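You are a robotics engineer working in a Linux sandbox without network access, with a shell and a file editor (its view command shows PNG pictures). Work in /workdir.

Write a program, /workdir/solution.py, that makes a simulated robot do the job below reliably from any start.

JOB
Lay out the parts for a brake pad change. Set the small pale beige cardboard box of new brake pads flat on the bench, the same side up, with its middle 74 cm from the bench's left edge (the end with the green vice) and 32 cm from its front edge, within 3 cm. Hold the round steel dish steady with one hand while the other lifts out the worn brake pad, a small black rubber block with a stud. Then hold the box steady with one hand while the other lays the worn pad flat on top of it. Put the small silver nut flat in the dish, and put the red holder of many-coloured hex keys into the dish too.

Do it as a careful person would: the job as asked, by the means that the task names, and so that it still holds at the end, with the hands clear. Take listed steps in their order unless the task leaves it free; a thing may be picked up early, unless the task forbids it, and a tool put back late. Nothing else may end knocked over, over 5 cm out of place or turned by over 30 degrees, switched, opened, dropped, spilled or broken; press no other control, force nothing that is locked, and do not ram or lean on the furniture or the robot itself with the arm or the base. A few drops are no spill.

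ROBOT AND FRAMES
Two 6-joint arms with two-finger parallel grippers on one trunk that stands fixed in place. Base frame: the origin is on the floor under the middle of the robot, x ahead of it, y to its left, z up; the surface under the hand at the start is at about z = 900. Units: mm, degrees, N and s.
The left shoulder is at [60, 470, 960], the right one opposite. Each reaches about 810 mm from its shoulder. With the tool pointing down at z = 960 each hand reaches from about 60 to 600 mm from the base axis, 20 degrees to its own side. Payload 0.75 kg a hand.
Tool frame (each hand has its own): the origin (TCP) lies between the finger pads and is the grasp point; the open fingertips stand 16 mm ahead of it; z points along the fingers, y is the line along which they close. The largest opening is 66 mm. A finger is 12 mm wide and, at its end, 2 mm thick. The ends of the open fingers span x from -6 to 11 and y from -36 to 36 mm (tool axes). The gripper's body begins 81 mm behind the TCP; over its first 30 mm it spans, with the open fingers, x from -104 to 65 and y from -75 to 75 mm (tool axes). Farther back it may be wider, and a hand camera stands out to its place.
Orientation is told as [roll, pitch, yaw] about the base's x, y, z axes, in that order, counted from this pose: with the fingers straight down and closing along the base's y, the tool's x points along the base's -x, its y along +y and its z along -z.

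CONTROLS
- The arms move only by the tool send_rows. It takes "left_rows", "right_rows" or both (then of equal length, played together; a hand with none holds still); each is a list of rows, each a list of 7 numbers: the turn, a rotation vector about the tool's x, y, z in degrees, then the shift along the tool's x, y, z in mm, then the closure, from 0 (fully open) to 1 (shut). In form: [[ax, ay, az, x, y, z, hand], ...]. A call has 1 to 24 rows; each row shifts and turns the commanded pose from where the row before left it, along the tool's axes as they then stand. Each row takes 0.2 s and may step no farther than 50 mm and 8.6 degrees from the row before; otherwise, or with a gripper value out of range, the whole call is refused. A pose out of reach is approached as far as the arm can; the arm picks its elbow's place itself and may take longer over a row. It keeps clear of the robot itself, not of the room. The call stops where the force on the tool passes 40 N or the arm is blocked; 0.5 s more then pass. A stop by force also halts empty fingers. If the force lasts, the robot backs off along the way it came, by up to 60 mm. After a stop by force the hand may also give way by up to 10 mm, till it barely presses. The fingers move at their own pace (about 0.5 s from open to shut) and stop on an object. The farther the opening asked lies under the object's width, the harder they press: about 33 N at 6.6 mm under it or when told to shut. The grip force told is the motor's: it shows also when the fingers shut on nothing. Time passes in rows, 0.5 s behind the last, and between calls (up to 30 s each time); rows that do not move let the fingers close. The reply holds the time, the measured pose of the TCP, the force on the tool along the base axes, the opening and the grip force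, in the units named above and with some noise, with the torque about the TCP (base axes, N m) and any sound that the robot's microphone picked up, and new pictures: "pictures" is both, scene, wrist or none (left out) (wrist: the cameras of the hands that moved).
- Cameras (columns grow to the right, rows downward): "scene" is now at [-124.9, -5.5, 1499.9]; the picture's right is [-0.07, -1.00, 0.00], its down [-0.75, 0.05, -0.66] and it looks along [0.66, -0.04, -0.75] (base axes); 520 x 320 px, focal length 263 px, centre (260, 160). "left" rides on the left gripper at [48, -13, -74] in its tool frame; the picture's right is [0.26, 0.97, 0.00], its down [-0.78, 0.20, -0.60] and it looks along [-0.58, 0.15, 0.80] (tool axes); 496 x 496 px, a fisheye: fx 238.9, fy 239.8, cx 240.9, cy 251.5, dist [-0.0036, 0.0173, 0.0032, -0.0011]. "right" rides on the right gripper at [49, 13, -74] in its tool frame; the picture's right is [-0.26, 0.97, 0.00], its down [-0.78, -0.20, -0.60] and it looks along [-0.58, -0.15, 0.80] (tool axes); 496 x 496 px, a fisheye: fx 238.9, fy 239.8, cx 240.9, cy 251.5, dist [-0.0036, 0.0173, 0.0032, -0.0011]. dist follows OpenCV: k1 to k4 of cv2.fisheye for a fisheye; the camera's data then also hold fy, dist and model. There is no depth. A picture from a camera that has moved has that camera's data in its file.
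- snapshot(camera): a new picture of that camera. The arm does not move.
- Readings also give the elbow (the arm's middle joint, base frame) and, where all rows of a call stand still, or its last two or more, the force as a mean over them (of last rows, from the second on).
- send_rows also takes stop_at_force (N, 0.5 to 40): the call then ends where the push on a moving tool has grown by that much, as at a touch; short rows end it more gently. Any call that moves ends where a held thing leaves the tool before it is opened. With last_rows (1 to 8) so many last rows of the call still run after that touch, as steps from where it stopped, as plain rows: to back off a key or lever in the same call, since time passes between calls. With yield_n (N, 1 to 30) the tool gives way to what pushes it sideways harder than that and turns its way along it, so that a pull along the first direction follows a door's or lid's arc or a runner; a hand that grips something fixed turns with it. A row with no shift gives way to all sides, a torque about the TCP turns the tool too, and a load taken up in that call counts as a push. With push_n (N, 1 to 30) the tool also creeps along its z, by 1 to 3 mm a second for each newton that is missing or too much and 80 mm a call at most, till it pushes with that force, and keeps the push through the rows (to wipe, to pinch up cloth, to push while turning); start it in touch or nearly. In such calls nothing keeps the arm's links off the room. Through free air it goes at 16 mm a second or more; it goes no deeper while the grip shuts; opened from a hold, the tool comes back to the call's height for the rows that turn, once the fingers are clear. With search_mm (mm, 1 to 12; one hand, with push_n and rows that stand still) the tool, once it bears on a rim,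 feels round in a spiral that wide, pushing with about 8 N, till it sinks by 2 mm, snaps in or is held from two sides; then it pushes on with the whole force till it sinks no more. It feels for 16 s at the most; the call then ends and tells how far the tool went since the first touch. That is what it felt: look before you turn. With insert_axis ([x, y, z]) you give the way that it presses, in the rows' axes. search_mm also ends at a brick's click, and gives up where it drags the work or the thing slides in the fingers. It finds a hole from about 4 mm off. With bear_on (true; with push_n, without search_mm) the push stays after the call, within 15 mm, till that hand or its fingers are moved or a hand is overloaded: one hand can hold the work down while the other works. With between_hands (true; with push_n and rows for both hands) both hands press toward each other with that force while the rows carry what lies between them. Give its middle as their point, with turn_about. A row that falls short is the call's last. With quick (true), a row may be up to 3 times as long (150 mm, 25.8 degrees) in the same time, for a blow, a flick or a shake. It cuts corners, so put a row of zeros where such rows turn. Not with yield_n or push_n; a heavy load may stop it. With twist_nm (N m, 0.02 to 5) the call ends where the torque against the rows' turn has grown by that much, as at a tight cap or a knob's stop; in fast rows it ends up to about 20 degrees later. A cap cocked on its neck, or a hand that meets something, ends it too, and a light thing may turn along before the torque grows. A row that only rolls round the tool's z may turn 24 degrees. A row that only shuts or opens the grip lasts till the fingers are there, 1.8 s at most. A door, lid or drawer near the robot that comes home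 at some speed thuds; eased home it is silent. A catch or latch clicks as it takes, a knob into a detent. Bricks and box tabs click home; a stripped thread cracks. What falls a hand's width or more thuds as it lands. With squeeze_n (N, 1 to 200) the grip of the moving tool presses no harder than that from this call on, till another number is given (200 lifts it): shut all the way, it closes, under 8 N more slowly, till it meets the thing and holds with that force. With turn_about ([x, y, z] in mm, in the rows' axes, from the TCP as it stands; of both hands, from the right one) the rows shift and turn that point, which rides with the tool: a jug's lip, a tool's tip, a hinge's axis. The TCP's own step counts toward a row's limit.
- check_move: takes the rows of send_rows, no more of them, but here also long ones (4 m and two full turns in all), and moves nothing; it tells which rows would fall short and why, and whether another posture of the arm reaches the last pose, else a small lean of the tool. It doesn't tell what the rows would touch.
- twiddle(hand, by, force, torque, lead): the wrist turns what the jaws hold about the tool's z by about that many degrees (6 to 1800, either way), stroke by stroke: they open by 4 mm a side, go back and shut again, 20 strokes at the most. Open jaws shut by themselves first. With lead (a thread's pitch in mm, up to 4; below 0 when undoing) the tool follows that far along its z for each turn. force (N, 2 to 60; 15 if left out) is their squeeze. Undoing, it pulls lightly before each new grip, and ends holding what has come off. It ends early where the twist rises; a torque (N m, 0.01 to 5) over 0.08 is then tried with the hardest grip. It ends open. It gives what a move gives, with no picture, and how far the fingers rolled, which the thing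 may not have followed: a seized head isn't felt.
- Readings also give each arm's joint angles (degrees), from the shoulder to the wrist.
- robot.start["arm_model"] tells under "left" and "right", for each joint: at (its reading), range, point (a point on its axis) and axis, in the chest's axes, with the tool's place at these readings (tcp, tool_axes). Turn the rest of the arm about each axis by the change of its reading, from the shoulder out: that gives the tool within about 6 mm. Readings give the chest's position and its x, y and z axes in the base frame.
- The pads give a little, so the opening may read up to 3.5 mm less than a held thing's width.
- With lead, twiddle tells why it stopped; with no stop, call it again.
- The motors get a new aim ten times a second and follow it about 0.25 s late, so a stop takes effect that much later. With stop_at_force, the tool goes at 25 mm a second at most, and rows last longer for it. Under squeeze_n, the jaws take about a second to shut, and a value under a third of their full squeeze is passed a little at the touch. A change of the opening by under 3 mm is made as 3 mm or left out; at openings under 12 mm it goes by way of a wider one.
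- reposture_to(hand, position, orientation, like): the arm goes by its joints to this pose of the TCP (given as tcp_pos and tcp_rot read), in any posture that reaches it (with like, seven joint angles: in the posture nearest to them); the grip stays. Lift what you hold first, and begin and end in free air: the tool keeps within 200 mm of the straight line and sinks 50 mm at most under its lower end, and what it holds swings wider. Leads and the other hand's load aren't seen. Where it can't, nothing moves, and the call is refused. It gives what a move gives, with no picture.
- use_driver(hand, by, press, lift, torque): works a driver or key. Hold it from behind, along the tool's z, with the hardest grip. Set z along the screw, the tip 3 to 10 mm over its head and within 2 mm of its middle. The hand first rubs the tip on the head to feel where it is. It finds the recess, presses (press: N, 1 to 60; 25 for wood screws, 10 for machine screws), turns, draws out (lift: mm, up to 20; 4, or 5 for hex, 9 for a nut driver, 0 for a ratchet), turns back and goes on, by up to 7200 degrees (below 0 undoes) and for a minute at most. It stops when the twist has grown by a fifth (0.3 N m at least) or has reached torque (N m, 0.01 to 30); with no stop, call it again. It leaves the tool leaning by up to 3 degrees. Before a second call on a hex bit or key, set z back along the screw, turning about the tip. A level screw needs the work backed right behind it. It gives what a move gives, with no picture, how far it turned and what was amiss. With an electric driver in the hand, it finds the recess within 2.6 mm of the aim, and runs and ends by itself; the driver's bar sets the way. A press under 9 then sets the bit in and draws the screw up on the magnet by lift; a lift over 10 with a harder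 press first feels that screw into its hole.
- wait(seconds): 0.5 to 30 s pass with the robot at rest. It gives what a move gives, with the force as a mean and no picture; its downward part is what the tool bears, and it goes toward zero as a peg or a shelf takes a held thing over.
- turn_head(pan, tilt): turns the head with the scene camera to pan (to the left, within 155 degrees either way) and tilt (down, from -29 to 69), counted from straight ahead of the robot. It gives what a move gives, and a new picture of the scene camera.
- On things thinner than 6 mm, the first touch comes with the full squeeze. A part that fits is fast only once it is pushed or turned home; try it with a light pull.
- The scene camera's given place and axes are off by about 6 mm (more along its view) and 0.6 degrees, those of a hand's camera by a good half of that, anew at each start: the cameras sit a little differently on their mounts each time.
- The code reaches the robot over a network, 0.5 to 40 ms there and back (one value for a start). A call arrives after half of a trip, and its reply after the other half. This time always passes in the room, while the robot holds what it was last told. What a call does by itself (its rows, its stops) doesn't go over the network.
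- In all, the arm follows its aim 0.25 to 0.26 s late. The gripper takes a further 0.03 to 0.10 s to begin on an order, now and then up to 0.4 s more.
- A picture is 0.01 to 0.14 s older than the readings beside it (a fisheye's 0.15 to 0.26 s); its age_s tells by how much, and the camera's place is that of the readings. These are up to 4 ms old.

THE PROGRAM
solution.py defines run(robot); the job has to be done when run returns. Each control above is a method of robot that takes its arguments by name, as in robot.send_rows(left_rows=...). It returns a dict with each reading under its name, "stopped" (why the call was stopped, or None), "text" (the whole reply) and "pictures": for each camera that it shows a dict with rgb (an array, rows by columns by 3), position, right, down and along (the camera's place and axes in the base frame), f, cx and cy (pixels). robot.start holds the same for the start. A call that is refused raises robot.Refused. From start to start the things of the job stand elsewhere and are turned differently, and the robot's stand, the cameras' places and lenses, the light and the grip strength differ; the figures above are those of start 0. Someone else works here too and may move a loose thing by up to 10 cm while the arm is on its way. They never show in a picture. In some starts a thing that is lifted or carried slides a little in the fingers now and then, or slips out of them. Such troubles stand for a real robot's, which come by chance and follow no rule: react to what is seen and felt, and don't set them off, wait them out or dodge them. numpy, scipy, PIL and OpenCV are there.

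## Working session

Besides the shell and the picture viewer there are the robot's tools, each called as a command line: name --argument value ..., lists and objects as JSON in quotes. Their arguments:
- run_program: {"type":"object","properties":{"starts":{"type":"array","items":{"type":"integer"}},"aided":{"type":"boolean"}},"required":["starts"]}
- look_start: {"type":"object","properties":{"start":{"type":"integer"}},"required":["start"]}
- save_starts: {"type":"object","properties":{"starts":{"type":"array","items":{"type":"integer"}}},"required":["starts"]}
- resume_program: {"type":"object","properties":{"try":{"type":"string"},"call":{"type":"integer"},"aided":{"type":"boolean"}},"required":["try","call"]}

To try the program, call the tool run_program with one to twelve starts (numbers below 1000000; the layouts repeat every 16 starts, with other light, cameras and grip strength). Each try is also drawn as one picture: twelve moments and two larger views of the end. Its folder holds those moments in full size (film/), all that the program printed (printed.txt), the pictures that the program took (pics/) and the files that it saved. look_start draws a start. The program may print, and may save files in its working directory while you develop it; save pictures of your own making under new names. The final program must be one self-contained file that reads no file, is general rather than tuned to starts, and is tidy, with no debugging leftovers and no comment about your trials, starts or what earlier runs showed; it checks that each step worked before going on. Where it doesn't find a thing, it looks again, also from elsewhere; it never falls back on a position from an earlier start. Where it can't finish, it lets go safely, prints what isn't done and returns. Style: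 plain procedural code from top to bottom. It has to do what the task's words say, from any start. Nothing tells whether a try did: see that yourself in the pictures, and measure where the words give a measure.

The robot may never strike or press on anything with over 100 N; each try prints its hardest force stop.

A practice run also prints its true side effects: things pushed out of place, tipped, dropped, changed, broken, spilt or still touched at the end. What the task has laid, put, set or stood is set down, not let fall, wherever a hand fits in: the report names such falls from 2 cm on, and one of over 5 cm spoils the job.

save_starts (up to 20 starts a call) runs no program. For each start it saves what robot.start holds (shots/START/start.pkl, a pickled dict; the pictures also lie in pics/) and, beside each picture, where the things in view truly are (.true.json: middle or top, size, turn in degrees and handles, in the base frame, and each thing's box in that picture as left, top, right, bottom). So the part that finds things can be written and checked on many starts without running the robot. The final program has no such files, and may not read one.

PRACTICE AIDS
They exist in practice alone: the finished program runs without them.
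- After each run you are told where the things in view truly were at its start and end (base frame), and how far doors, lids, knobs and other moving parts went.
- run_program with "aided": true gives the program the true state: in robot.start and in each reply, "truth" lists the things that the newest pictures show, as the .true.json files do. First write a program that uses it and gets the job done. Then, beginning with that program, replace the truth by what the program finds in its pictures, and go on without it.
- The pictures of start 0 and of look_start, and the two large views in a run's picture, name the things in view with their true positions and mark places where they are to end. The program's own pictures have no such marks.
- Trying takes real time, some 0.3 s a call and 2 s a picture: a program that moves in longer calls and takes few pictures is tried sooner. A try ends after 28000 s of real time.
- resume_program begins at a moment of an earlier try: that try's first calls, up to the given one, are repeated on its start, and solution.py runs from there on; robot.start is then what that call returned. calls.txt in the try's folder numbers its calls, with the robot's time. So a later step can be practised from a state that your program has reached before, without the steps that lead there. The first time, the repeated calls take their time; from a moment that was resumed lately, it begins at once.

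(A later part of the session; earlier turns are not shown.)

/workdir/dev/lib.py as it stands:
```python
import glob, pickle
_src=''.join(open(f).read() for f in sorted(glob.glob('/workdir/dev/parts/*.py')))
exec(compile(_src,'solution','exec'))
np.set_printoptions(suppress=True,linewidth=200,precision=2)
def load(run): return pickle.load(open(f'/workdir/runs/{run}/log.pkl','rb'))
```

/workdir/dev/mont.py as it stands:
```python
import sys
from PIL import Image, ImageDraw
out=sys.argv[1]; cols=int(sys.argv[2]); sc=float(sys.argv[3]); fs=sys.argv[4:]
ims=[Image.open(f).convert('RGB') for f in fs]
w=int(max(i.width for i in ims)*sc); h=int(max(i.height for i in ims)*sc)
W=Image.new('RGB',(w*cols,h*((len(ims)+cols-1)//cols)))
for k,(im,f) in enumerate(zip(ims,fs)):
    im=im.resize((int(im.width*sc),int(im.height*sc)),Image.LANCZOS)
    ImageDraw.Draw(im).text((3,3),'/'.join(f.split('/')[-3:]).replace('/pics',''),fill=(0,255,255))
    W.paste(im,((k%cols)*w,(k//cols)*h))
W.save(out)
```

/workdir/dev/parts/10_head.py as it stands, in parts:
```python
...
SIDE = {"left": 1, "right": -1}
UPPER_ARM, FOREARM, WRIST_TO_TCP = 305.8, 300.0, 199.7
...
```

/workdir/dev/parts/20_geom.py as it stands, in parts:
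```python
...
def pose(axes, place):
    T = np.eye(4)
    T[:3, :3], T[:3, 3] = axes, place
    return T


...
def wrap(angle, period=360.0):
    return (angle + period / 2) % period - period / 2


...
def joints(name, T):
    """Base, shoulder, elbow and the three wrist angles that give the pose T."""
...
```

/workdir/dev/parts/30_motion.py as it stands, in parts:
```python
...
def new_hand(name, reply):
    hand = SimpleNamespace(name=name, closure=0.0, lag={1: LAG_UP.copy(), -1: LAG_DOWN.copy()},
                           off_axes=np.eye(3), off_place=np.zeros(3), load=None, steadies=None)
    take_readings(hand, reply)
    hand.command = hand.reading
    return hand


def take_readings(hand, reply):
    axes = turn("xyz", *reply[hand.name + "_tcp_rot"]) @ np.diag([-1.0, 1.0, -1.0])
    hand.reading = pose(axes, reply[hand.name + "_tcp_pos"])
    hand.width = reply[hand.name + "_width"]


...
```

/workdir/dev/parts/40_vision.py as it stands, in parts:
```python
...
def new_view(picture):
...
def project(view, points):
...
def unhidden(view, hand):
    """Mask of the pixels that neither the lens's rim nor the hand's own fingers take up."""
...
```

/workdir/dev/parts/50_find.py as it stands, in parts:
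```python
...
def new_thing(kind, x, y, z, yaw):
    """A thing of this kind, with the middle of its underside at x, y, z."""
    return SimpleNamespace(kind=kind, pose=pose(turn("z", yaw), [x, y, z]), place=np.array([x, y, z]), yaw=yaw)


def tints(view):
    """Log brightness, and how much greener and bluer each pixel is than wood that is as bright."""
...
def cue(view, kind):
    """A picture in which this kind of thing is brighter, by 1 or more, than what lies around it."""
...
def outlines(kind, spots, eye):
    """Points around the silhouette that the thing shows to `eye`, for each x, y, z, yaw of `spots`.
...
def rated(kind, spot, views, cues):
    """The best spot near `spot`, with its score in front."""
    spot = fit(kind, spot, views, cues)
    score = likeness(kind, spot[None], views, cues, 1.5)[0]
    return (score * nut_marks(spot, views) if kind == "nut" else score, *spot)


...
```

```bash
cd /workdir/runs/010_start0; cut -c1-220 trace.txt | head -120; ls pics | head -50
```

```text
   0  survey 
  27    map_bench -> 2 7 (37s)
  27    find_edge -> [ 179.8 -249.8] 
  27    find_edge -> [ 89.8 808.2] 
  27    find -> dish [68. 38. 27.] dish 420.1 -24.1 900.0 yaw 0.0 | true [420.0, -20.0] yaw -90.0 tilt 0 z [900.0, 942.0] (5s)
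  27    find -> box [68. 27. 26.] box 393.9 219.3 900.0 yaw 88.9 | true [390.0, 223.0] yaw -90.0 tilt 0 z [900.0, 932.0] (11s)
  27    find -> keys [71. 30. 29.] keys 505.9 -227.8 900.0 yaw 77.4 | true [502.0, -220.0] yaw 77.0 tilt 0 z [900.0, 928.0] (23s)
  27    find -> pad [82. 46. 41.] pad 422.7 -24.4 914.0 yaw 90.0 | true [430.0, -20.0] yaw -90.0 tilt 0 z [914.0, 924.0] (14s)
  27    find -> nut [65. 30. 14.] nut 507.0 164.1 900.0 yaw 0.0 | true [504.0, 166.0] yaw 13.0 tilt 0 z [900.0, 908.0] (3s)
  27  survey -> goal [555.1  65.7 900. ] (97s)
  27  plan_grip -> box left cost 4.0 [393.9 219.3 913.6] az -91 tilt 35 tw -91 offset 0 
  27  close_in box
  30    look -> left  off [ 1.4 -1.1  0.5] [-1.   0.  -1.2] tip [394.1 219.5 979.2] 
  30    recognise -> 0.90 box 392.2 222.1 900.0 yaw 90.2 | true [390.0, 223.0] yaw -90.0 tilt 0 z [900.0, 932.0] 
  33    settle -> 3 calls miss [-0.8 -0.8 -1.4] stretch 392 
  35    look -> left  off [ 1.4 -1.2  0.3] [-0.9  0.6 -1.2] tip [391.4 221.3 944.3] 
  35    recognise -> 0.71 box 391.4 221.4 900.0 yaw 90.0 | true [390.0, 223.0] yaw -90.0 tilt 0 z [900.0, 932.0] 
  38    settle -> 3 calls miss [-0.8 -1.2 -1.1] stretch 380 
  40    look -> left NOT LOCATED off [ 1.4 -1.2  0.3] [-0.9  0.6 -1.2] tip [391.  220.2 915.8] 
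  40    recognise -> 0.89 box 391.8 221.3 900.0 yaw 89.3 | true [390.0, 223.0] yaw -90.0 tilt 0 z [900.0, 932.0] 
  41    drive -> touch miss [-0.3 -1.  -0.7] F [-8.3, 2.7, 2.7] 
  42  set_opening -> left 0: 48.5 force 18.6 
  42  set_down box
  42    carry [555.1  65.7 913.6] az -75 tilt 35 tw -75
  44    carry -> True width 48.5 tip [553.8  65.6 927.9] (3s)
  46    look -> left NOT LOCATED off [ 1.4 -1.2  0.3] [-0.9  0.6 -1.2] tip [554.   65.4 928. ] 
  46    recognise -> 0.63 no box 553.8 65.5 914.4 yaw 105.0 | true [551.0, 66.0] yaw -75.0 tilt 1 z [908.0, 942.0] 
  46    settle -> 0 calls miss [-1.2 -0.3  0. ] stretch 565 
  47    settle -> 1 calls miss [-0.1  0.3 -0.4] stretch 564 
  48    drive -> touch miss [ 2.7 -2.4 10.1] F [13.8, -5.7, 16.0] 
  48  set_down -> True (4s)
  48  let_go left
  49    set_opening -> left 64: 64.6 force 0.0 
  50  check box
  51    set_opening -> left 66: 64.6 force 0.1 
  53    look -> left  off [ 1.8 -4.5  0.6] [-1.2 -0.6 -1.2] tip [557.   59.9 960.2] 
  53    recognise -> 0.97 box 557.7 61.6 900.0 yaw 105.7 | true [554.0, 65.0] yaw -74.0 tilt 0 z [900.0, 932.0] 
  53  check -> True 
  53  plan_grip -> pad right cost 30.9 [422.7 -41.4 916.9] az 90 tilt 32 tw 90 offset 17 
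  53  plan_hold -> dish left cost 16.0 [420.1  44.9 931. ] az -90 tilt 25 tw -0 offset  
  53  close_in dish
  55    set_opening -> left 34: 33.6 force 0.0 
  57    look -> left  off [ 0.9 -5.4  1.5] [ 0.1 -1.1 -1.3] tip [420.8  43.7 984.3] 
  57    recognise -> 0.65 dish 421.0 -22.9 900.0 yaw 0.0 | true [420.0, -20.0] yaw -90.0 tilt 0 z [900.0, 942.0] 
  58    settle -> 1 calls miss [-0.6 -0.7  0. ] stretch 529 
  60    look -> left  off [ 1.1 -5.3  1.1] [ 0.1 -1.  -1.3] tip [420.5  45.4 955.3] 
  60    recognise -> 0.69 dish 422.9 -22.3 900.0 yaw 0.0 | true [420.0, -20.0] yaw -90.0 tilt 0 z [900.0, 942.0] 
  62    settle -> 2 calls miss [-1.3 -1.  -0.9] stretch 523 
  64    look -> left NOT LOCATED off [ 1.1 -5.3  1.1] [ 0.1 -1.  -1.3] tip [421.6  45.8 932.8] 
  64    recognise -> 0.83 dish 423.2 -22.1 900.0 yaw -0.0 | true [420.0, -20.0] yaw -90.0 tilt 0 z [900.0, 942.0] 
  65    drive -> touch miss [-1.5 -1.5 -1.3] F [-5.3, 4.6, 2.4] 
  66  set_opening -> left 0: 4.6 force 7.4 
  66  plan_grip -> pad right cost 31.4 [422.7 -41.4 916.9] az 90 tilt 32 tw 90 offset 17 
  66  close_in pad
  69    set_opening -> right 30: 29.9 force 0.1 
  71    look -> right  off [ 1.2 -2.4  3.9] [ 1.5 -0.8  3.7] tip [427.1 -39.5 971.6] 
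  71    recognise -> 0.63 pad 424.5 -23.8 914.0 yaw 83.7 | true [430.0, -19.0] yaw -91.0 tilt 2 z [914.0, 926.0] 
  77    settle -> 6 calls miss [-4.6  0.9 -7.4] stretch 501 
  79    look -> right NOT LOCATED off [ 1.2 -2.4  3.9] [ 1.5 -0.8  3.7] tip [418.1 -39.9 930.6] 
  79    recognise -> 0.57 no pad 424.5 -23.8 914.0 yaw 83.7 | true [430.0, -19.0] yaw -91.0 tilt 2 z [914.0, 926.0] 
  79    find -> pad [66. 63. 59.] pad 513.6 -47.9 900.0 yaw 26.7 | true [430.0, -19.0] yaw -91.0 tilt 2 z [914.0, 926.0] (8s)
  80  close_in -> False (9s)
  80  plan_grip -> pad right cost 77.2 [498.4 -55.5 903.6] az 27 tilt 44 tw 27 offset 17 
  80  close_in pad
  83    look -> right  off [-1.5 -0.9  5.4] [-1.2 -1.9  3.6] tip [494.8 -51.8 963.4] 
  83    recognise -> 0.32 no pad 513.6 -47.9 900.0 yaw 26.7 | true [430.0, -19.0] yaw -91.0 tilt 2 z [915.0, 927.0] 
  83    find -> pad [50. 49. 39.] None (7s)
  86    look -> right  off [-2.3 -0.5  6.5] [-0.6 -1.8  3.7] tip [ 494.   -49.5 1004.4] 
  86    recognise -> 0.29 no pad 513.6 -47.9 900.0 yaw 26.7 | true [430.0, -19.0] yaw -91.0 tilt 2 z [915.0, 927.0] 
  86    find -> pad [67. 57. 42.] pad 582.4 10.9 900.0 yaw 24.8 | true [430.0, -19.0] yaw -91.0 tilt 2 z [915.0, 927.0] (7s)
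  86  close_in -> False (15s)
  86  plan_grip -> pad right cost 114.9 [567.    3.8 903.6] az 25 tilt 44 tw 25 offset 17 
  86  close_in pad
  89    look -> right  off [-0.9 -0.7  6. ] [-0.7 -1.7  3.7] tip [566.7   7.8 965.9] 
  89    recognise -> 0.52 no pad 582.4 10.9 900.0 yaw 24.8 | true [430.0, -19.0] yaw -91.0 tilt 3 z [915.0, 927.0] 
  89    find -> pad [51. 40. 27.] None (9s)
  92    look -> right  off [-0.9 -0.2  6.7] [-0.3 -1.7  3.8] tip [ 568.7    8.1 1005.3] 
  92    recognise -> 0.42 no pad 582.4 10.9 900.0 yaw 24.8 | true [430.0, -19.0] yaw -91.0 tilt 3 z [915.0, 927.0] 
  92    find -> pad [50. 48. 45.] None (8s)
  92    search pad
  93      set_opening -> right 66: 66.0 force 0.0 
  96      look -> right  off [-0.6 -0.9  6.7] [-0.  -1.8  3.8] tip [ 450.5  -58.5 1039.6] 
  96      find -> pad [64. 62. 62.] pad 670.2 -268.6 900.0 yaw 85.1 | true [430.0, -19.0] yaw -91.0 tilt 3 z [915.0, 927.0] (9s)
  96  close_in -> False (29s)
  96  Traceback (most recent call last):
  File "solution.py", line 1241, in run
    try: _run(L)
         ~~~~^^^
  File "solution.py", line 1165, in run
    move_pad(w)
    ~~~~~~~~^^^
  File "solution.py", line 1143, in move_pad
    hand = pick_up(w, "pad")
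  File "solution.py", line 1098, in pick_up
    plan = take_hold(w, kind)
  File "solution.py", line 1048, in take_hold
    plan = plan_grip(w, kind) if work is None else plan_hold(w, kind, work)
           ~~~~~~~~~^^^^^^^^^
  File "solution.py", line 1205, in g
    try: r=f(*a,**k)
           ~^^^^^^^^
  File "solution.py", line 796, in plan_grip
    return cheapest(plans, kind)
  File "solution.py", line 821, in cheapest
    raise Trouble(f"no hand can get at the {kind}")
<run_path>.Trouble: no hand can get at the pad

000_left.json
000_left.png
000_right.json
000_right.png
000_scene.json
000_scene.png
004_scene.json
004_scene.png
005_scene.json
005_scene.png
008_left.json
008_left.png
012_left.json
012_left.png
016_left.json
016_left.png
019_left.json
019_left.png
024_right.json
024_right.png
028_right.json
028_right.png
032_right.json
032_right.png
037_left.json
037_left.png
043_left.json
043_left.png
049_left.json
049_left.png
057_left.json
057_left.png
066_left.json
066_left.png
071_left.json
071_left.png
074_left.json
074_left.png
079_left.json
079_left.png
088_right.json
088_right.png
097_right.json
097_right.png
102_right.json
102_right.png
106_right.json
106_right.png
110_right.json
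110_right.png
```

View /workdir/runs/010_start0/film.png

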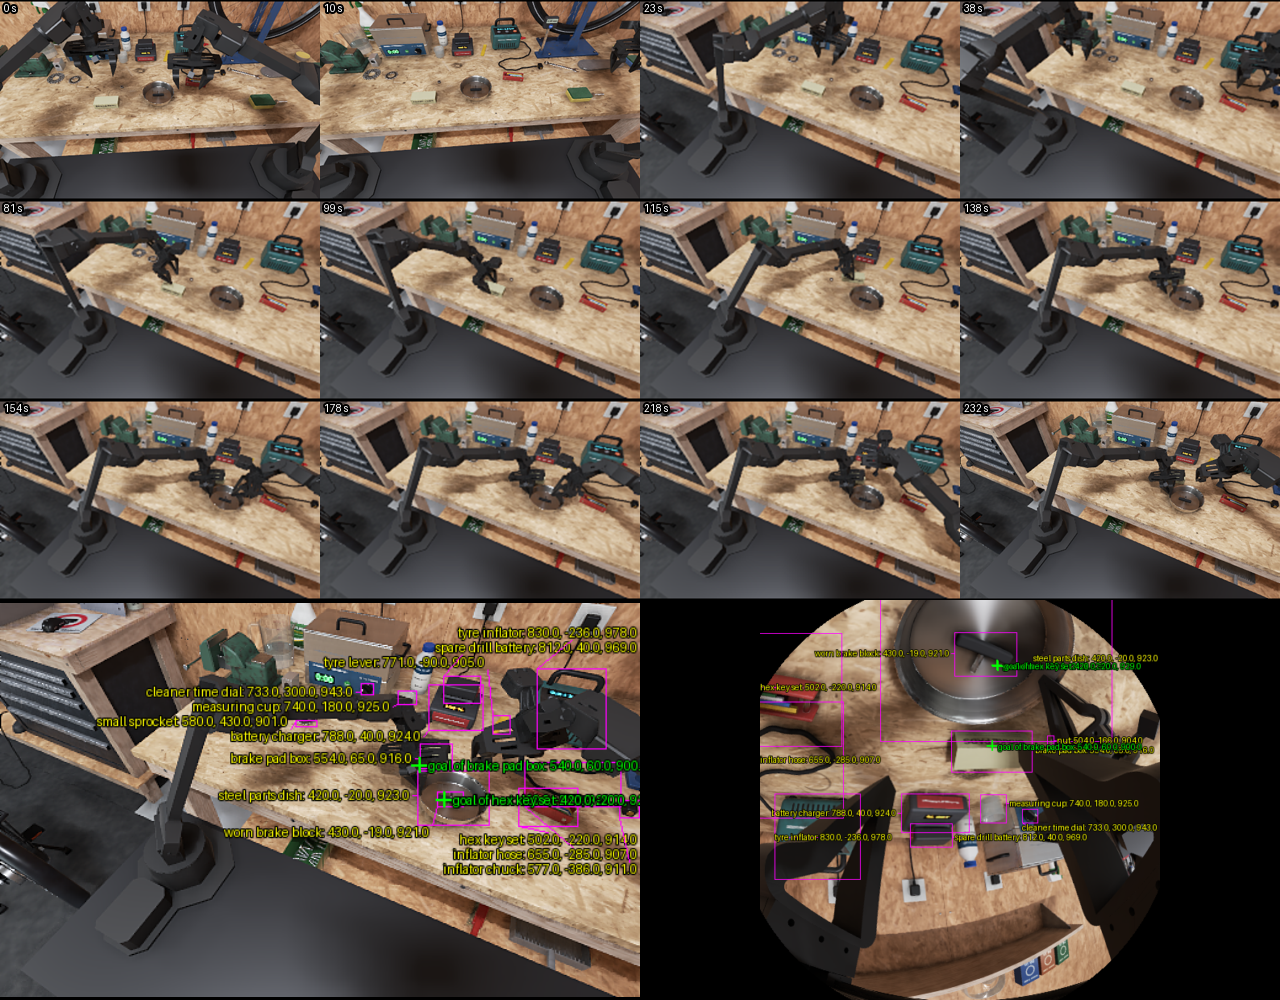

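```bash
cd /workdir/runs/010_start0/pics; python3 /workdir/dev/mont.py /tmp/m.png 3 1 043_left.png 049_left.png 057_left.png 079_left.png 088_right.png 097_right.png; cd /workdir/dev; cat > f1.py <<'E'
import sys
from lib import *
L=load(sys.argv[1])
for i in range(int(sys.argv[2]),int(sys.argv[3])+1):
    n,kw,r=L[i]
    h=sys.argv[4]
    if h+'_tcp_pos' not in r: print(i,n); continue
    print(i,n,len(kw.get(h+'_rows',[])),'t',r.get('t'),r[h+'_tcp_pos'],r[h+'_tcp_rot'],'F',r[h+'_contact_force'],'w',r[h+'_width'],r[h+'_joint angles'])
E
python3 f1.py 010_start0 66 80 right; python3 f1.py 010_start0 42 50 left
```

```text
66 send_rows 0 t 145.4 [297.2, -428.9, 1108.3] [1.1, -0.7, 0.3] F [1.3, -0.3, -0.7] w 66.0 [9.0, -22.2, 0.0, 103.1, 1.0, 98.4, 8.8]
67 send_rows 24 t 151.0 [412.9, -78.7, 1020.6] [-1.6, -27.0, 86.3] F [-13.2, -12.0, -7.0] w 66.0 [41.4, 19.5, 0.0, 75.2, 19.3, 65.7, -49.5]
68 send_rows 7 t 152.9 [425.9, -42.9, 984.1] [-2.1, -30.0, 94.4] F [3.4, 3.1, 5.6] w 66.0 [41.8, 28.1, 0.0, 69.5, 24.7, 63.7, -59.5]
69 send_rows 3 t 154.2 [425.7, -42.7, 983.7] [-2.0, -30.0, 94.4] F [4.4, 2.9, 6.5] w 29.9 [41.8, 28.1, 0.0, 69.6, 24.8, 63.6, -59.5]
70 wait 0 t 155.2 [425.5, -42.4, 983.1] [-2.0, -30.0, 94.3] F [3.2, 1.9, 6.1] w 29.9 [41.8, 28.1, 0.0, 69.6, 24.8, 63.6, -59.5]
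71 snapshot
72 send_rows 9 t 158.1 [421.6, -43.8, 943.3] [-0.5, -30.6, 88.0] F [16.2, 13.1, 1.0] w 29.9 [42.3, 28.0, 0.0, 77.8, 26.1, 54.4, -57.2]
73 send_rows 5 t 159.7 [421.2, -43.0, 942.2] [-0.4, -30.7, 87.4] F [11.4, 10.2, -0.8] w 29.9 [42.5, 28.0, 0.0, 78.1, 26.1, 53.9, -56.7]
74 send_rows 5 t 161.2 [413.6, -44.1, 939.7] [1.2, -29.9, 87.6] F [0.5, -0.8, -5.6] w 29.9 [42.7, 27.9, 0.0, 78.4, 26.3, 55.4, -56.9]
75 send_rows 6 t 162.9 [419.4, -40.5, 944.3] [-0.7, -31.0, 88.3] F [-1.6, -1.5, -7.2] w 29.9 [42.7, 27.9, 0.0, 77.9, 26.4, 54.0, -57.4]
76 send_rows 5 t 164.4 [418.2, -41.5, 943.2] [-0.5, -30.8, 88.4] F [11.3, 11.0, -1.3] w 29.9 [42.7, 27.9, 0.0, 78.1, 26.4, 54.1, -57.5]
77 send_rows 5 t 166.0 [416.5, -42.8, 942.1] [0.2, -30.5, 88.0] F [12.6, 13.0, 0.2] w 29.9 [42.6, 27.8, 0.0, 78.3, 26.5, 54.6, -57.3]
78 wait 0 t 167.0 [416.5, -42.9, 942.1] [0.2, -30.5, 87.9] F [12.7, 11.8, 1.0] w 29.9 [42.6, 27.8, 0.0, 78.3, 26.5, 54.6, -57.3]
79 snapshot
80 send_rows 11 t 177.9 [420.3, -42.4, 989.1] [0.4, -29.8, 87.4] F [-0.7, 0.1, -8.3] w 29.9 [42.6, 26.7, 0.0, 70.8, 23.5, 62.8, -52.2]
42 send_rows 3 t 100.3 [390.4, 228.1, 927.5] [0.0, -35.7, -92.2] F [-6.4, 2.5, 2.8] w 48.5 [20.5, 8.4, 0.0, 113.4, 43.0, 54.3, -96.4]
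43 send_rows 24 t 108.1 [551.2, 201.1, 943.7] [-1.1, -35.5, -82.3] F [-18.6, 7.5, -1.4] w 48.5 [17.8, 32.8, 0.0, 71.3, 36.0, 64.9, -77.5]
44 send_rows 14 t 111.5 [550.9, 72.9, 942.7] [-0.6, -35.1, -76.2] F [-21.5, 13.6, -2.2] w 48.5 [31.5, 42.9, 0.0, 53.4, 28.1, 60.7, -53.9]
45 wait 0 t 112.5 [551.0, 72.7, 942.8] [-0.5, -35.1, -76.2] F [-19.9, 12.6, -2.1] w 48.5 [31.5, 42.9, 0.0, 53.4, 28.1, 60.7, -53.9]
46 snapshot
47 send_rows 5 t 115.0 [552.0, 73.3, 937.0] [-0.2, -35.1, -76.1] F [-1.0, 1.3, 3.2] w 48.5 [31.5, 42.9, 0.0, 54.5, 28.2, 59.4, -54.2]
48 send_rows 9 t 117.3 [554.5, 71.0, 933.3] [0.4, -36.8, -76.2] F [13.8, -5.7, 16.0] w 48.5 [31.3, 42.8, 0.0, 56.1, 29.9, 56.8, -56.0]
49 send_rows 3 t 119.5 [554.5, 70.9, 933.3] [0.4, -36.8, -76.1] F [4.0, -2.1, 1.6] w 64.6 [31.3, 42.8, 0.0, 56.1, 30.0, 56.7, -56.0]
50 send_rows 11 t 122.2 [553.7, 71.2, 972.8] [-1.0, -35.8, -75.4] F [0.8, -0.4, -8.1] w 64.6 [31.4, 42.8, 0.0, 48.1, 27.4, 65.2, -50.8]
```

View /tmp/m.png

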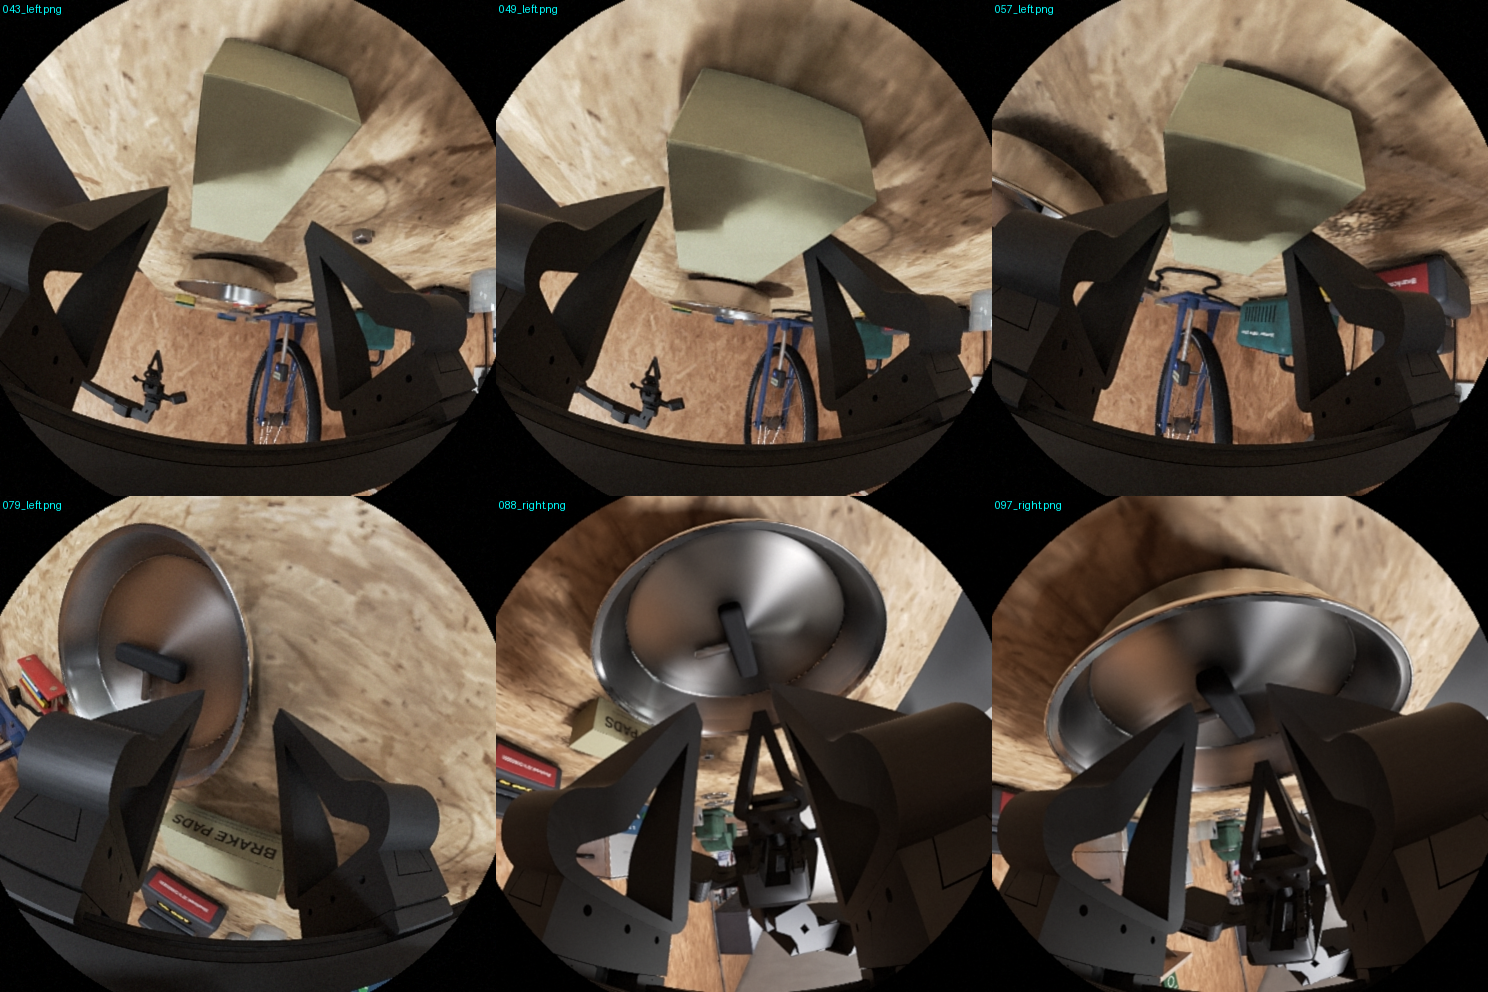

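```bash
cd /workdir/dev; cat > f2.py <<'E'
import sys
from lib import *
L=load(sys.argv[1]); h=sys.argv[4]
H=new_hand(h,L[0][2]); C=H.reading; q0=joints(h,C)
for i,(n,kw,r) in enumerate(L):
    if h+'_tcp_pos' not in r: continue
    rows=kw.get(h+'_rows',[])
    for row in rows: C=C@pose(Rotation.from_rotvec(row[:3],degrees=True).as_matrix(),row[3:6])
    take_readings(H,r)
    if r.get('stopped'): C=H.reading
    q=joints(h,H.reading)
    if rows and int(sys.argv[2])<=i<=int(sys.argv[3]): print(i,len(rows),'q',q.round(1),'dq',(q-q0).round(1),'lag',wrap(joints(h,C)-q))
    q0=q
E
python3 f2.py 010_start0 0 96 right; echo;  python3 f2.py 010_start0 27 70 left; python3 - <<'E'
import pickle
L=pickle.load(open('/workdir/runs/010_start0/log.pkl','rb'))
for i,(n,kw,r) in enumerate(L):
    for t in r.get('truth') or []:
        if t['name']=='steel parts dish' and i>55 and r.get('pictures'): print(i,{k:v for k,v in t.items() if k in('centre','yaw','tilt','foot_top_z')})
E
```

```text
2 19 q [-19.   97.   89.    1.   98.5 -19. ] dq [-78.7  30.   38.7   1.   -8.8 -78.6] lag [ 0.66 -0.03 -0.2  -0.98 -0.68  0.57]
18 12 q [ 13.7  76.9  65.8   0.6 101.1  13.9] dq [ 32.9 -19.9 -22.8  -0.3   2.8  32.9] lag [ 0.7  -0.54 -0.66 -0.77  0.37  0.63]
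21 12 q [ 42.2  61.3  44.    0.  107.3  22.4] dq [ 28.4 -15.7 -21.7  -0.6   6.1   8.5] lag [ 0.32 -0.71 -0.68 -0.52  0.19  0.1 ]
24 12 q [48.  67.  56.1 -1.2 75.4  3.4] dq [  5.8   5.8  12.2  -1.2 -31.9 -19. ] lag [ 0.29  1.36  0.46  0.09 -0.26 -0.17]
27 16 q [  9.1 100.3  91.5   0.9  98.1   8.8] dq [-39.   33.3  35.3   2.1  22.7   5.4] lag [ 0.59  0.47 -0.09 -0.79  0.56  0.53]
67 24 q [ 41.4  59.3  63.9  19.3  65.6 -49.4] dq [ 32.4 -41.8 -27.9  18.3 -32.7 -58.3] lag [ 0.42 -0.31  0.03  0.19 -0.53 -0.17]
68 7 q [ 41.8  50.7  58.3  24.7  63.6 -59.5] dq [  0.3  -8.5  -5.6   5.5  -2.  -10.1] lag [ 0.28  0.15  1.9   0.06 -1.41 -0.39]
69 3 q [ 41.8  50.6  58.3  24.8  63.7 -59.5] dq [ 0.  -0.1 -0.   0.1  0.1 -0. ] lag [ 0.28  0.22  1.93 -0.   -1.46 -0.36]
72 9 q [ 42.3  50.8  66.6  26.1  54.4 -57.2] dq [ 0.5  0.1  8.2  1.4 -9.2  2.2] lag [ 0.31  1.6   0.97  0.05 -0.92  0.28]
73 5 q [ 42.5  50.8  66.9  26.1  53.8 -56.7] dq [ 0.1  0.   0.3 -0.  -0.5  0.5] lag [ 0.18  1.58  0.83  0.25 -0.45 -0.22]
74 5 q [ 42.7  50.8  67.1  26.5  55.4 -56.9] dq [ 0.2  0.   0.3  0.3  1.6 -0.2] lag [ 0.14  1.56  0.52  0.12 -0.65 -0.35]
75 6 q [ 42.7  50.9  66.7  26.4  53.9 -57.3] dq [ 0.   0.  -0.5 -0.1 -1.4 -0.4] lag [-0.09  1.51 -0.47  0.06 -0.53 -0.23]
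76 5 q [ 42.7  50.9  66.9  26.4  54.1 -57.5] dq [-0.   0.1  0.2  0.   0.2 -0.2] lag [-0.08  1.45  0.75 -0.03 -0.01  0.07]
77 5 q [ 42.7  50.9  67.1  26.5  54.6 -57.2] dq [-0.   0.   0.1  0.1  0.5  0.2] lag [-0.03  1.43  0.52 -0.19 -0.37  0.35]
80 11 q [ 42.6  52.1  59.6  23.5  62.8 -52.1] dq [-0.1  1.1 -7.5 -2.9  8.3  5. ] lag [ 0.03  1.99  0.02 -0.01 -0.13 -0.08]
81 16 q [ 48.2  54.1  71.6 -23.7  33.1  32.2] dq [  5.6   2.   12.  -47.2 -29.6  84.4] lag [ 0.33 -0.29  0.99 -1.07 -0.62  1.03]
84 11 q [ 48.3  55.8  66.4 -19.9  39.7  27.6] dq [ 0.1  1.7 -5.2  3.9  6.4 -4.8] lag [ 0.23  1.86  0.02 -0.39 -0.16  0.11]
87 10 q [ 48.1  30.7  29.9 -20.3  52.3  26.7] dq [ -0.2 -25.1 -36.4  -0.4  12.6  -0.9] lag [-0.1   1.79  1.99 -0.67 -1.08  0.58]
90 8 q [ 48.   28.   17.3 -18.4  61.9  22.9] dq [ -0.1  -2.8 -12.7   2.    9.7  -3.9] lag [-0.02  0.95  2.16 -0.24 -1.44  0.32]
93 3 q [ 48.1  27.6  16.5 -18.3  62.5  22.9] dq [ 0.  -0.3 -0.6  0.1  0.5  0. ] lag [-0.06  1.35  2.99 -0.35 -2.06  0.32]
94 11 q [49.1 56.1 54.3 -7.8 64.2 12.1] dq [  1.   28.6  37.8  10.5   1.6 -10.7] lag [ 0.18  1.91  1.08 -0.15 -0.3  -0.14]

28 21 q [-21.4  75.1  93.6 -35.8  64.3  85.6] dq [-12.5 -25.5   2.1 -35.1 -34.2  94.1] lag [-0.18 -0.44  0.44  0.41 -0.44 -0.39]
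31 9 q [-21.   73.9  99.2 -39.4  58.7  89.8] dq [ 0.4 -1.3  5.5 -3.6 -5.5  4.2] lag [-0.11 -0.67  0.26  0.33 -0.65 -0.19]
32 5 q [-20.9  73.6  99.3 -39.4  58.6  90.1] dq [ 0.2 -0.2  0.1  0.  -0.1  0.3] lag [-0.06 -0.65  0.18  0.22 -0.7  -0.28]
33 5 q [-20.9  73.6  99.3 -39.4  58.3  90.1] dq [-0.  -0.1  0.  -0.  -0.3 -0. ] lag [ 0.06 -0.56  0.07  0.15 -0.52 -0.23]
36 8 q [-20.9  71.1 102.4 -42.8  53.9  95.5] dq [ 0.  -2.5  3.1 -3.3 -4.3  5.4] lag [ 0.19 -0.66  0.09  0.48 -0.12 -0.47]
37 5 q [-20.8  70.8 102.3 -42.6  54.8  95. ] dq [ 0.1 -0.3 -0.2  0.2  0.8 -0.5] lag [ 0.1  -0.46 -0.35  0.42  0.14 -0.18]
38 5 q [-20.7  70.9 102.3 -42.7  54.3  95.5] dq [ 0.1  0.  -0.  -0.2 -0.4  0.5] lag [ 0.05  1.17 -0.36  0.52 -0.24 -0.42]
41 5 q [-20.5  70.3 102.2 -43.   54.3  96.4] dq [ 0.2 -0.5 -0.  -0.3  0.   0.8] lag [-0.03 -0.52 -0.35  0.71 -0.12 -0.53]
42 3 q [-20.5  70.4 102.2 -43.1  54.2  96.4] dq [ 0.   0.   0.  -0.  -0.1  0. ] lag [-0.04 -0.54 -0.4   0.74 -0.   -0.57]
43 24 q [-17.8  46.   60.2 -36.   64.9  77.4] dq [  2.8 -24.4 -42.1   7.   10.6 -19. ] lag [-0.19 -0.25 -0.17  0.41 -0.88  0.01]
44 14 q [-31.5  35.9  42.2 -28.2  60.7  53.9] dq [-13.7 -10.1 -17.9   7.8  -4.2 -23.6] lag [-0.24 -0.26 -0.17  0.13 -0.64  0.07]
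47 5 q [-31.5  35.8  43.2 -28.2  59.4  54.2] dq [ 0.  -0.1  0.9 -0.  -1.2  0.4] lag [-0.02 -0.12  0.58 -0.2  -0.88  0.43]
48 9 q [-31.4  35.9  44.8 -29.9  56.8  55.9] dq [ 0.1  0.1  1.6 -1.8 -2.6  1.7] lag [-0.17 -0.92  0.91  0.91 -0.43  0.47]
49 3 q [-31.4  35.9  44.8 -29.9  56.7  55.8] dq [-0.   0.   0.   0.  -0.1 -0.1] lag [-0.14 -0.95  0.87  0.86 -0.35  0.58]
50 11 q [-31.4  35.9  36.8 -27.5  65.1  50.8] dq [ 0.  -0.  -8.   2.4  8.4 -5. ] lag [-0.18  2.12 -0.75  0.41  0.35 -0.29]
51 3 q [-31.4  36.   36.7 -27.4  65.2  50.7] dq [-0.   0.  -0.1  0.1  0.1 -0.1] lag [-0.14  2.09 -0.62  0.33  0.25 -0.24]
54 18 q [-41.8  51.   54.9 -20.5  70.4 -36.1] dq [-10.4  14.9  18.    7.    5.4 -86.8] lag [-0.34  1.88  0.37  0.08 -0.54 -0.23]
55 3 q [-41.9  51.1  55.  -20.5  70.2 -36.1] dq [-0.1  0.1  0.1 -0.  -0.2 -0. ] lag [-0.25  1.81  0.26  0.1  -0.33 -0.21]
58 8 q [-41.9  50.4  59.  -20.7  66.2 -34.5] dq [-0.  -0.7  4.  -0.2 -4.   1.7] lag [ 0.06 -0.58  0.13 -0.01 -0.23  0.06]
61 7 q [-41.8  49.3  61.3 -21.4  63.2 -33. ] dq [ 0.1 -1.1  2.2 -0.7 -2.9  1.5] lag [ 0.07 -0.54  0.34  0.04 -0.46  0.15]
62 5 q [-41.8  49.3  61.7 -21.4  62.9 -32.9] dq [ 0.  -0.   0.3 -0.  -0.4  0.1] lag [ 0.05 -0.58  0.09  0.04 -0.17  0.23]
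65 5 q [-41.8  48.9  61.6 -21.4  62.8 -32.9] dq [-0.1 -0.4 -0.   0.1 -0.1 -0. ] lag [ 0.11 -0.32  0.27 -0.02 -0.52  0.53]
66 3 q [-41.8  48.8  61.6 -21.5  62.6 -32.3] dq [ 0.1 -0.1  0.  -0.1 -0.2  0.6] lag [ 0.06 -0.19  0.24  0.11 -0.33 -0.07]
57 {'centre': [420.0, -20.0, 921.0], 'yaw': -90.0, 'tilt': 0, 'foot_top_z': [900.0, 942.0]}
60 {'centre': [420.0, -20.0, 921.0], 'yaw': -90.0, 'tilt': 0, 'foot_top_z': [900.0, 942.0]}
64 {'centre': [420.0, -20.0, 921.0], 'yaw': -90.0, 'tilt': 0, 'foot_top_z': [900.0, 942.0]}
71 {'centre': [420.0, -19.0, 922.0], 'yaw': -91.0, 'tilt': 2, 'foot_top_z': [899.0, 946.0]}
79 {'centre': [420.0, -19.0, 922.0], 'yaw': -91.0, 'tilt': 2, 'foot_top_z': [899.0, 946.0]}
83 {'centre': [420.0, -19.0, 923.0], 'yaw': -91.0, 'tilt': 2, 'foot_top_z': [899.0, 947.0]}
86 {'centre': [420.0, -19.0, 923.0], 'yaw': -91.0, 'tilt': 2, 'foot_top_z': [899.0, 947.0]}
89 {'centre': [420.0, -19.0, 923.0], 'yaw': -91.0, 'tilt': 3, 'foot_top_z': [898.0, 947.0]}
92 {'centre': [420.0, -20.0, 923.0], 'yaw': -91.0, 'tilt': 3, 'foot_top_z': [898.0, 947.0]}
96 {'centre': [420.0, -20.0, 923.0], 'yaw': -91.0, 'tilt': 3, 'foot_top_z': [898.0, 948.0]}
```

```bash
cd /workdir/dev; python3 - <<'E'
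import pickle
L=pickle.load(open('/workdir/runs/010_start0/log.pkl','rb'))
for i in (67,68,87): print(i,L[i][2]['text'][:900].split('truth')[0]); print([k for k in L[i][2]])
import numpy as np
np.set_printoptions(suppress=True,linewidth=200,precision=2)
print(np.array(L[67][1]['right_rows'])[-8:]); print(np.array(L[68][1]['right_rows']))
E
sed -n 1,6p /workdir/runs/010_start0/calls.txt | cut -c1-200; grep -n "" /workdir/runs/010_start0/calls.txt | sed -n 66,72p | cut -c1-200
```

```text
67 t: 151.0
left_tcp_pos: [425.0, 57.4, 941.8]
left_tcp_rot: [-24.9, 0.3, -2.0]
left_contact_force: [-0.5, 0.5, 4.2]
left_ft_torque: [0.23, 0.17, -0.09]
left_width: 4.6
left_grip_force: 6.8
left_joint angles: [41.7, 30.0, 0.0, 72.9, 21.6, 62.6, 32.1]
left_elbow: [210.9, 336.0, 1189.9]
right_tcp_pos: [412.9, -78.7, 1020.6]
right_tcp_rot: [-1.6, -27.0, 86.3]
right_contact_force: [-13.2, -12.0, -7.0]
right_ft_torque: [0.06, -0.29, -0.11]
right_width: 66.0
right_grip_force: 0.0
right_joint angles: [41.4, 19.5, 0.0, 75.2, 19.3, 65.7, -49.5]
right_elbow: [177.0, -366.9, 1223.1]
right joints allow a turn about the tool's z of: [220.0, -120.0]
chest position: [0.1, -0.0, 959.9]
chest axes: [[1.0, 0.0, 0.0], [0.0, 1.0, 0.0], [0.0, 0.0, 1.0]]
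head pan, tilt: [24.9, 50.1]
['stopped', 'text', 't', 'left_tcp_pos', 'left_tcp_rot', 'left_contact_force', 'left_ft_torque', 'left_width', 'left_grip_force', 'left_joint angles', 'left_elbow', 'right_tcp_pos', 'right_tcp_rot', 'right_contact_force', 'right_ft_torque', 'right_width', 'right_grip_force', 'right_joint angles', 'right_elbow', "right joints allow a turn about the tool's z of", 'chest position', 'chest axes', 'head pan, tilt', 'truth', 'pictures']
68 t: 152.9
left_tcp_pos: [425.0, 57.4, 941.7]
left_tcp_rot: [-24.9, 0.3, -2.0]
left_contact_force: [-0.1, 0.6, 4.5]
left_mean force: [-0.16, 0.89, 4.37]
left_ft_torque: [0.27, 0.18, -0.06]
left_width: 4.6
left_grip_force: 6.6
left_joint angles: [41.7, 30.0, 0.0, 72.9, 21.6, 62.6, 32.1]
left_elbow: [210.9, 336.0, 1189.9]
right_tcp_pos: [425.9, -42.9, 984.1]
right_tcp_rot: [-2.1, -30.0, 94.4]
right_contact_force: [3.4, 3.1, 5.6]
right_mean force: [3.85, 2.32, 6.53]
right_ft_torque: [-0.34, 0.24, 0.13]
right_width: 66.0
right_grip_force: 0.0
right_joint angles: [41.8, 28.1, 0.0, 69.5, 24.7, 63.7, -59.5]
right_elbow: [205.0, -341.0, 1196.9]
right joints allow a turn about the tool's z of: [230.0, -110.0]
chest position: [0.1, -0.0, 959.9]
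chest axes: [[1.0, 0.0, 0.0001], [0.0, 1.0, 0.0], [-0.0001, 0.0, 1.0]]
head pan, tilt: [24.9, 50.1]
['stopped', 'text', 't', 'left_tcp_pos', 'left_tcp_rot', 'left_contact_force', 'left_mean force', 'left_ft_torque', 'left_width', 'left_grip_force', 'left_joint angles', 'left_elbow', 'right_tcp_pos', 'right_tcp_rot', 'right_contact_force', 'right_mean force', 'right_ft_torque', 'right_width', 'right_grip_force', 'right_joint angles', 'right_elbow', "right joints allow a turn about the tool's z of", 'chest position', 'chest axes', 'head pan, tilt', 'truth', 'pictures']
87 t: 204.9
left_tcp_pos: [425.5, 57.3, 941.2]
left_tcp_rot: [-24.9, 0.2, -1.9]
left_contact_force: [-0.4, 1.1, 2.9]
left_mean force: [-0.17, 0.51, 3.02]
left_ft_torque: [0.06, 0.05, 0.0]
left_width: 4.6
left_grip_force: 6.7
left_joint angles: [41.7, 30.1, 0.0, 72.9, 21.6, 62.4, 32.1]
left_elbow: [210.9, 336.0, 1189.9]
right_tcp_pos: [559.6, 4.8, 973.8]
right_tcp_rot: [-3.7, -42.7, 29.7]
right_contact_force: [14.6, 18.5, 4.8]
right_mean force: [13.29, 15.38, 5.27]
right_ft_torque: [-0.31, 0.25, -0.11]
right_width: 29.9
right_grip_force: 0.0
right_joint angles: [48.1, 48.0, 0.0, 41.2, -20.3, 52.3, 26.6]
right_elbow: [235.9, -274.0, 1116.0]
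right joints allow a turn about the tool's z of: [140.0, -200.0]
chest position: [0.1, -0.0, 959.9]
chest axes: [[1.0, 0.0, 0.0], [0.0, 1.0, 0.0], [0.0, 0.0, 1.0]]
head pan, tilt: [24.9, 50.1]
['stopped', 'text', 't', 'left_tcp_pos', 'left_tcp_rot', 'left_contact_force', 'left_mean force', 'left_ft_torque', 'left_width', 'left_grip_force', 'left_joint angles', 'left_elbow', 'right_tcp_pos', 'right_tcp_rot', 'right_contact_force', 'right_mean force', 'right_ft_torque', 'right_width', 'right_grip_force', 'right_joint angles', 'right_elbow', "right joints allow a turn about the tool's z of", 'chest position', 'chest axes', 'head pan, tilt', 'truth', 'pictures']
[[ -1.16  -1.28  -3.69 -13.9    5.02   8.84   0.  ]
 [ -1.16  -1.28  -3.69 -13.98   3.93   9.25   0.  ]
 [ -1.32  -1.29  -3.63 -13.97   2.74   9.66   0.  ]
 [ -1.32  -1.29  -3.63 -13.88   1.63  10.03   0.  ]
 [ -1.47  -1.31  -3.56 -13.71   0.42  10.4    0.  ]
 [ -1.47  -1.3   -3.56 -13.45  -0.69  10.71   0.  ]
 [ -1.62  -1.32  -3.49 -13.13  -1.89  11.02   0.  ]
 [ -2.22  -0.78  -3.5  -10.78  -0.97  11.22   0.  ]]
[[ -1.77  -1.34  -3.43 -12.37  -4.25  11.3    0.  ]
 [ -1.77  -1.34  -3.43 -11.8   -5.32  11.43   0.  ]
 [ -0.    -0.     0.     0.     0.     0.     0.  ]
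 [  0.16   0.03   0.24  17.66   0.91  30.     0.  ]
 [  0.    -0.    -0.     0.     0.     0.     0.  ]
 [  0.    -0.    -0.     0.     0.     0.     0.  ]
 [  0.    -0.    -0.     0.     0.     0.     0.  ]]
1 4.1 s send_rows
2 8.5 s send_rows
3 9.5 s turn_head
4 10.9 s turn_head
5 13.4 s send_rows
6 14.4 s wait
66:66 145.4 s send_rows
67:67 151.0 s send_rows
68:68 152.9 s send_rows
69:69 154.2 s send_rows
70:70 155.2 s wait
71:71 155.3 s snapshot
72:72 158.1 s send_rows
```

```bash
cd /workdir/dev; ls /workdir/runs | tr '\n' ' '; cat > f3.py <<'E'
import sys
from lib import *
import os
for run in sorted(glob.glob('/workdir/runs/00[6789]_*'))[:14]+glob.glob('/workdir/runs/010_*'):
  if not os.path.exists(run+'/log.pkl'): continue
  L=pickle.load(open(run+'/log.pkl','rb'))
  for h in SIDE:
    H=new_hand(h,L[0][2]); C=H.reading; q0=joints(h,C); D=[]
    for i,(n,kw,r) in enumerate(L):
        if h+'_tcp_pos' not in r: continue
        rows=kw.get(h+'_rows',[]); qs=[joints(h,C)]
        for row in rows: C=C@pose(Rotation.from_rotvec(row[:3],degrees=True).as_matrix(),row[3:6]); qs.append(joints(h,C))
        take_readings(H,r)
        if r.get('stopped') or 'as far as' in r['text']: break
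        q=joints(h,H.reading)
        if rows and not any(rows[-1][:6]) :
            qs=np.array(qs); 
            # monotone only
            d=wrap(q-q0); mono=(abs(np.diff(qs,axis=0)).sum(0)-abs(qs[-1]-qs[0]))<0.5
            reach=UPPER_ARM*math.cos(math.radians(q[1]))+FOREARM*math.cos(math.radians(q[1]-q[2]))
            if mono[1] and abs(d[1])>0.5: D.append((int(np.sign(d[1])),round(reach),round(wrap(joints(h,C)-q)[1],1)))
        q0=q
    print(run[14:],h,' '.join('%s%d:%.1f'%('+' if s>0 else '-',r,l) for s,r,l in sorted(D))[:230])
E
python3 f3.py 2>&1 | tail -32
```

```text
002_start8 003_start14 004_start0 005_start0 007_start1 007_start18 007_start35 008_start10 008_start12 008_start13 008_start14 008_start15 008_start2 008_start20 008_start27 008_start5 008_start7 008_start8 008_start9 009_start2 009_start5 010_start0 Traceback (most recent call last):
  File "/workdir/dev/f3.py", line 8, in <module>
    H=new_hand(h,L[0][2]); C=H.reading; q0=joints(h,C); D=[]
  File "solution", line 166, in new_hand
  File "solution", line 172, in take_readings
KeyError: 'left_tcp_rot'
```

```bash
cd /workdir/dev; python3 - <<'E'
import pickle
for r in ('007_start1','008_start10','009_start2'):
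    L=pickle.load(open(f'/workdir/runs/{r}/log.pkl','rb'))
    print(r,len(L),[ (x[0],len(x[2])) for x in L[:6]], list(L[0][2])[:12])
E
```

```text
007_start1 96 [('start', 2), ('park', 2), ('r', 2), ('wait', 2), ('r', 2), ('r', 2)] ['left', 'right']
008_start10 83 [('start', 25), ('send_rows', 27), ('send_rows', 27), ('snapshot', 5), ('turn_head', 24), ('turn_head', 24)] ['stopped', 'text', 't', 'left_tcp_pos', 'left_tcp_rot', 'left_contact_force', 'left_ft_torque', 'left_width', 'left_grip_force', 'left_joint angles', 'left_elbow', 'right_tcp_pos']
009_start2 264 [('start', 25), ('send_rows', 27), ('send_rows', 27), ('wait', 26), ('wait', 26), ('wait', 26)] ['stopped', 'text', 't', 'left_tcp_pos', 'left_tcp_rot', 'left_contact_force', 'left_ft_torque', 'left_width', 'left_grip_force', 'left_joint angles', 'left_elbow', 'right_tcp_pos']
```

```bash
cd /workdir/dev; sed -i "s/00\[6789\]_\*'))\[:14\]/00[89]_*'))[5:]/" f3.py; python3 f3.py 2>&1 | tail -32 | cut -c1-200
```

```text
008_start2 left 
008_start2 right 
008_start20 left 
008_start20 right 
008_start27 left 
008_start27 right 
008_start5 left 
008_start5 right 
008_start7 left 
008_start7 right 
008_start8 left 
008_start8 right 
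008_start9 left 
008_start9 right 
009_start2 left 
009_start2 right 
009_start5 left 
009_start5 right 
010_start0 left 
010_start0 right 
```

```bash
cd /workdir/dev; cat >> lib.py <<'E'
def logged(run):
    """world and views of a run: dict call -> (view, w)"""
    L=load(run); V,grain,inward,front=pickle.load(open(f'/workdir/runs/{run}/views.pkl','rb'))
    out={}
    for call,name,P,mount,width,things,truth,*rest in V:
        v=new_view(L[call][2]['pictures'][name]); v.pose=P
        hands=rest[0] if rest else None
        w=SimpleNamespace(things=dict(things),grain=grain,inward=inward,front=front,hands=hands,truth=truth)
        out[call]=(v,w,SimpleNamespace(name=name,mount=mount,width=width))
    return out
def draw(v,things,scale=2,cols=((0,255,0),(255,0,255),(0,255,255),(255,255,0),(255,0,0))):
    im=cv2.resize(np.clip(255*(v.rgb/255)**0.7,0,255).astype(np.uint8),None,fx=scale,fy=scale,interpolation=cv2.INTER_CUBIC)
    for t,c in zip(things,cols*5):
        if t is None: continue
        pts,_=outlines(t.kind,np.append(t.place,t.yaw)[None],v.pose[:3,3])
        for p in project(v,pts[0]): cv2.circle(im,tuple(np.int32((p+.5)*scale-.5)),1,c,-1)
    return im
def save(name,im): cv2.imwrite(name,im[...,::-1])
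E
cat > g1.py <<'E'
from lib import *
V=logged('010_start0'); ims=[]
for c in (71,79):
    v,w,h=V[c]; v.clear=unhidden(v,h); v.tints=tints(v)
    s=rated('pad',np.append(w.things['pad'].place,w.things['pad'].yaw),[v],[cue(v,'pad')]); print(s)
    im=draw(v,[new_thing('pad',*s[1:]),new_thing('pad',422,-21,915,89),w.things['dish']],4)
    ims.append(im[200:1200,600:1350])
save('/tmp/m.png',np.hstack(ims))
E
python3 g1.py
```

```text
(np.float64(0.6300528934153479), np.float64(424.4809835289701), np.float64(-23.817689553665883), np.float64(914.0), np.float64(83.67023170564002))
(np.float64(0.5733781360922064), np.float64(425.9773026302354), np.float64(-18.882723570589032), np.float64(914.0), np.float64(83.03528859702556))
```

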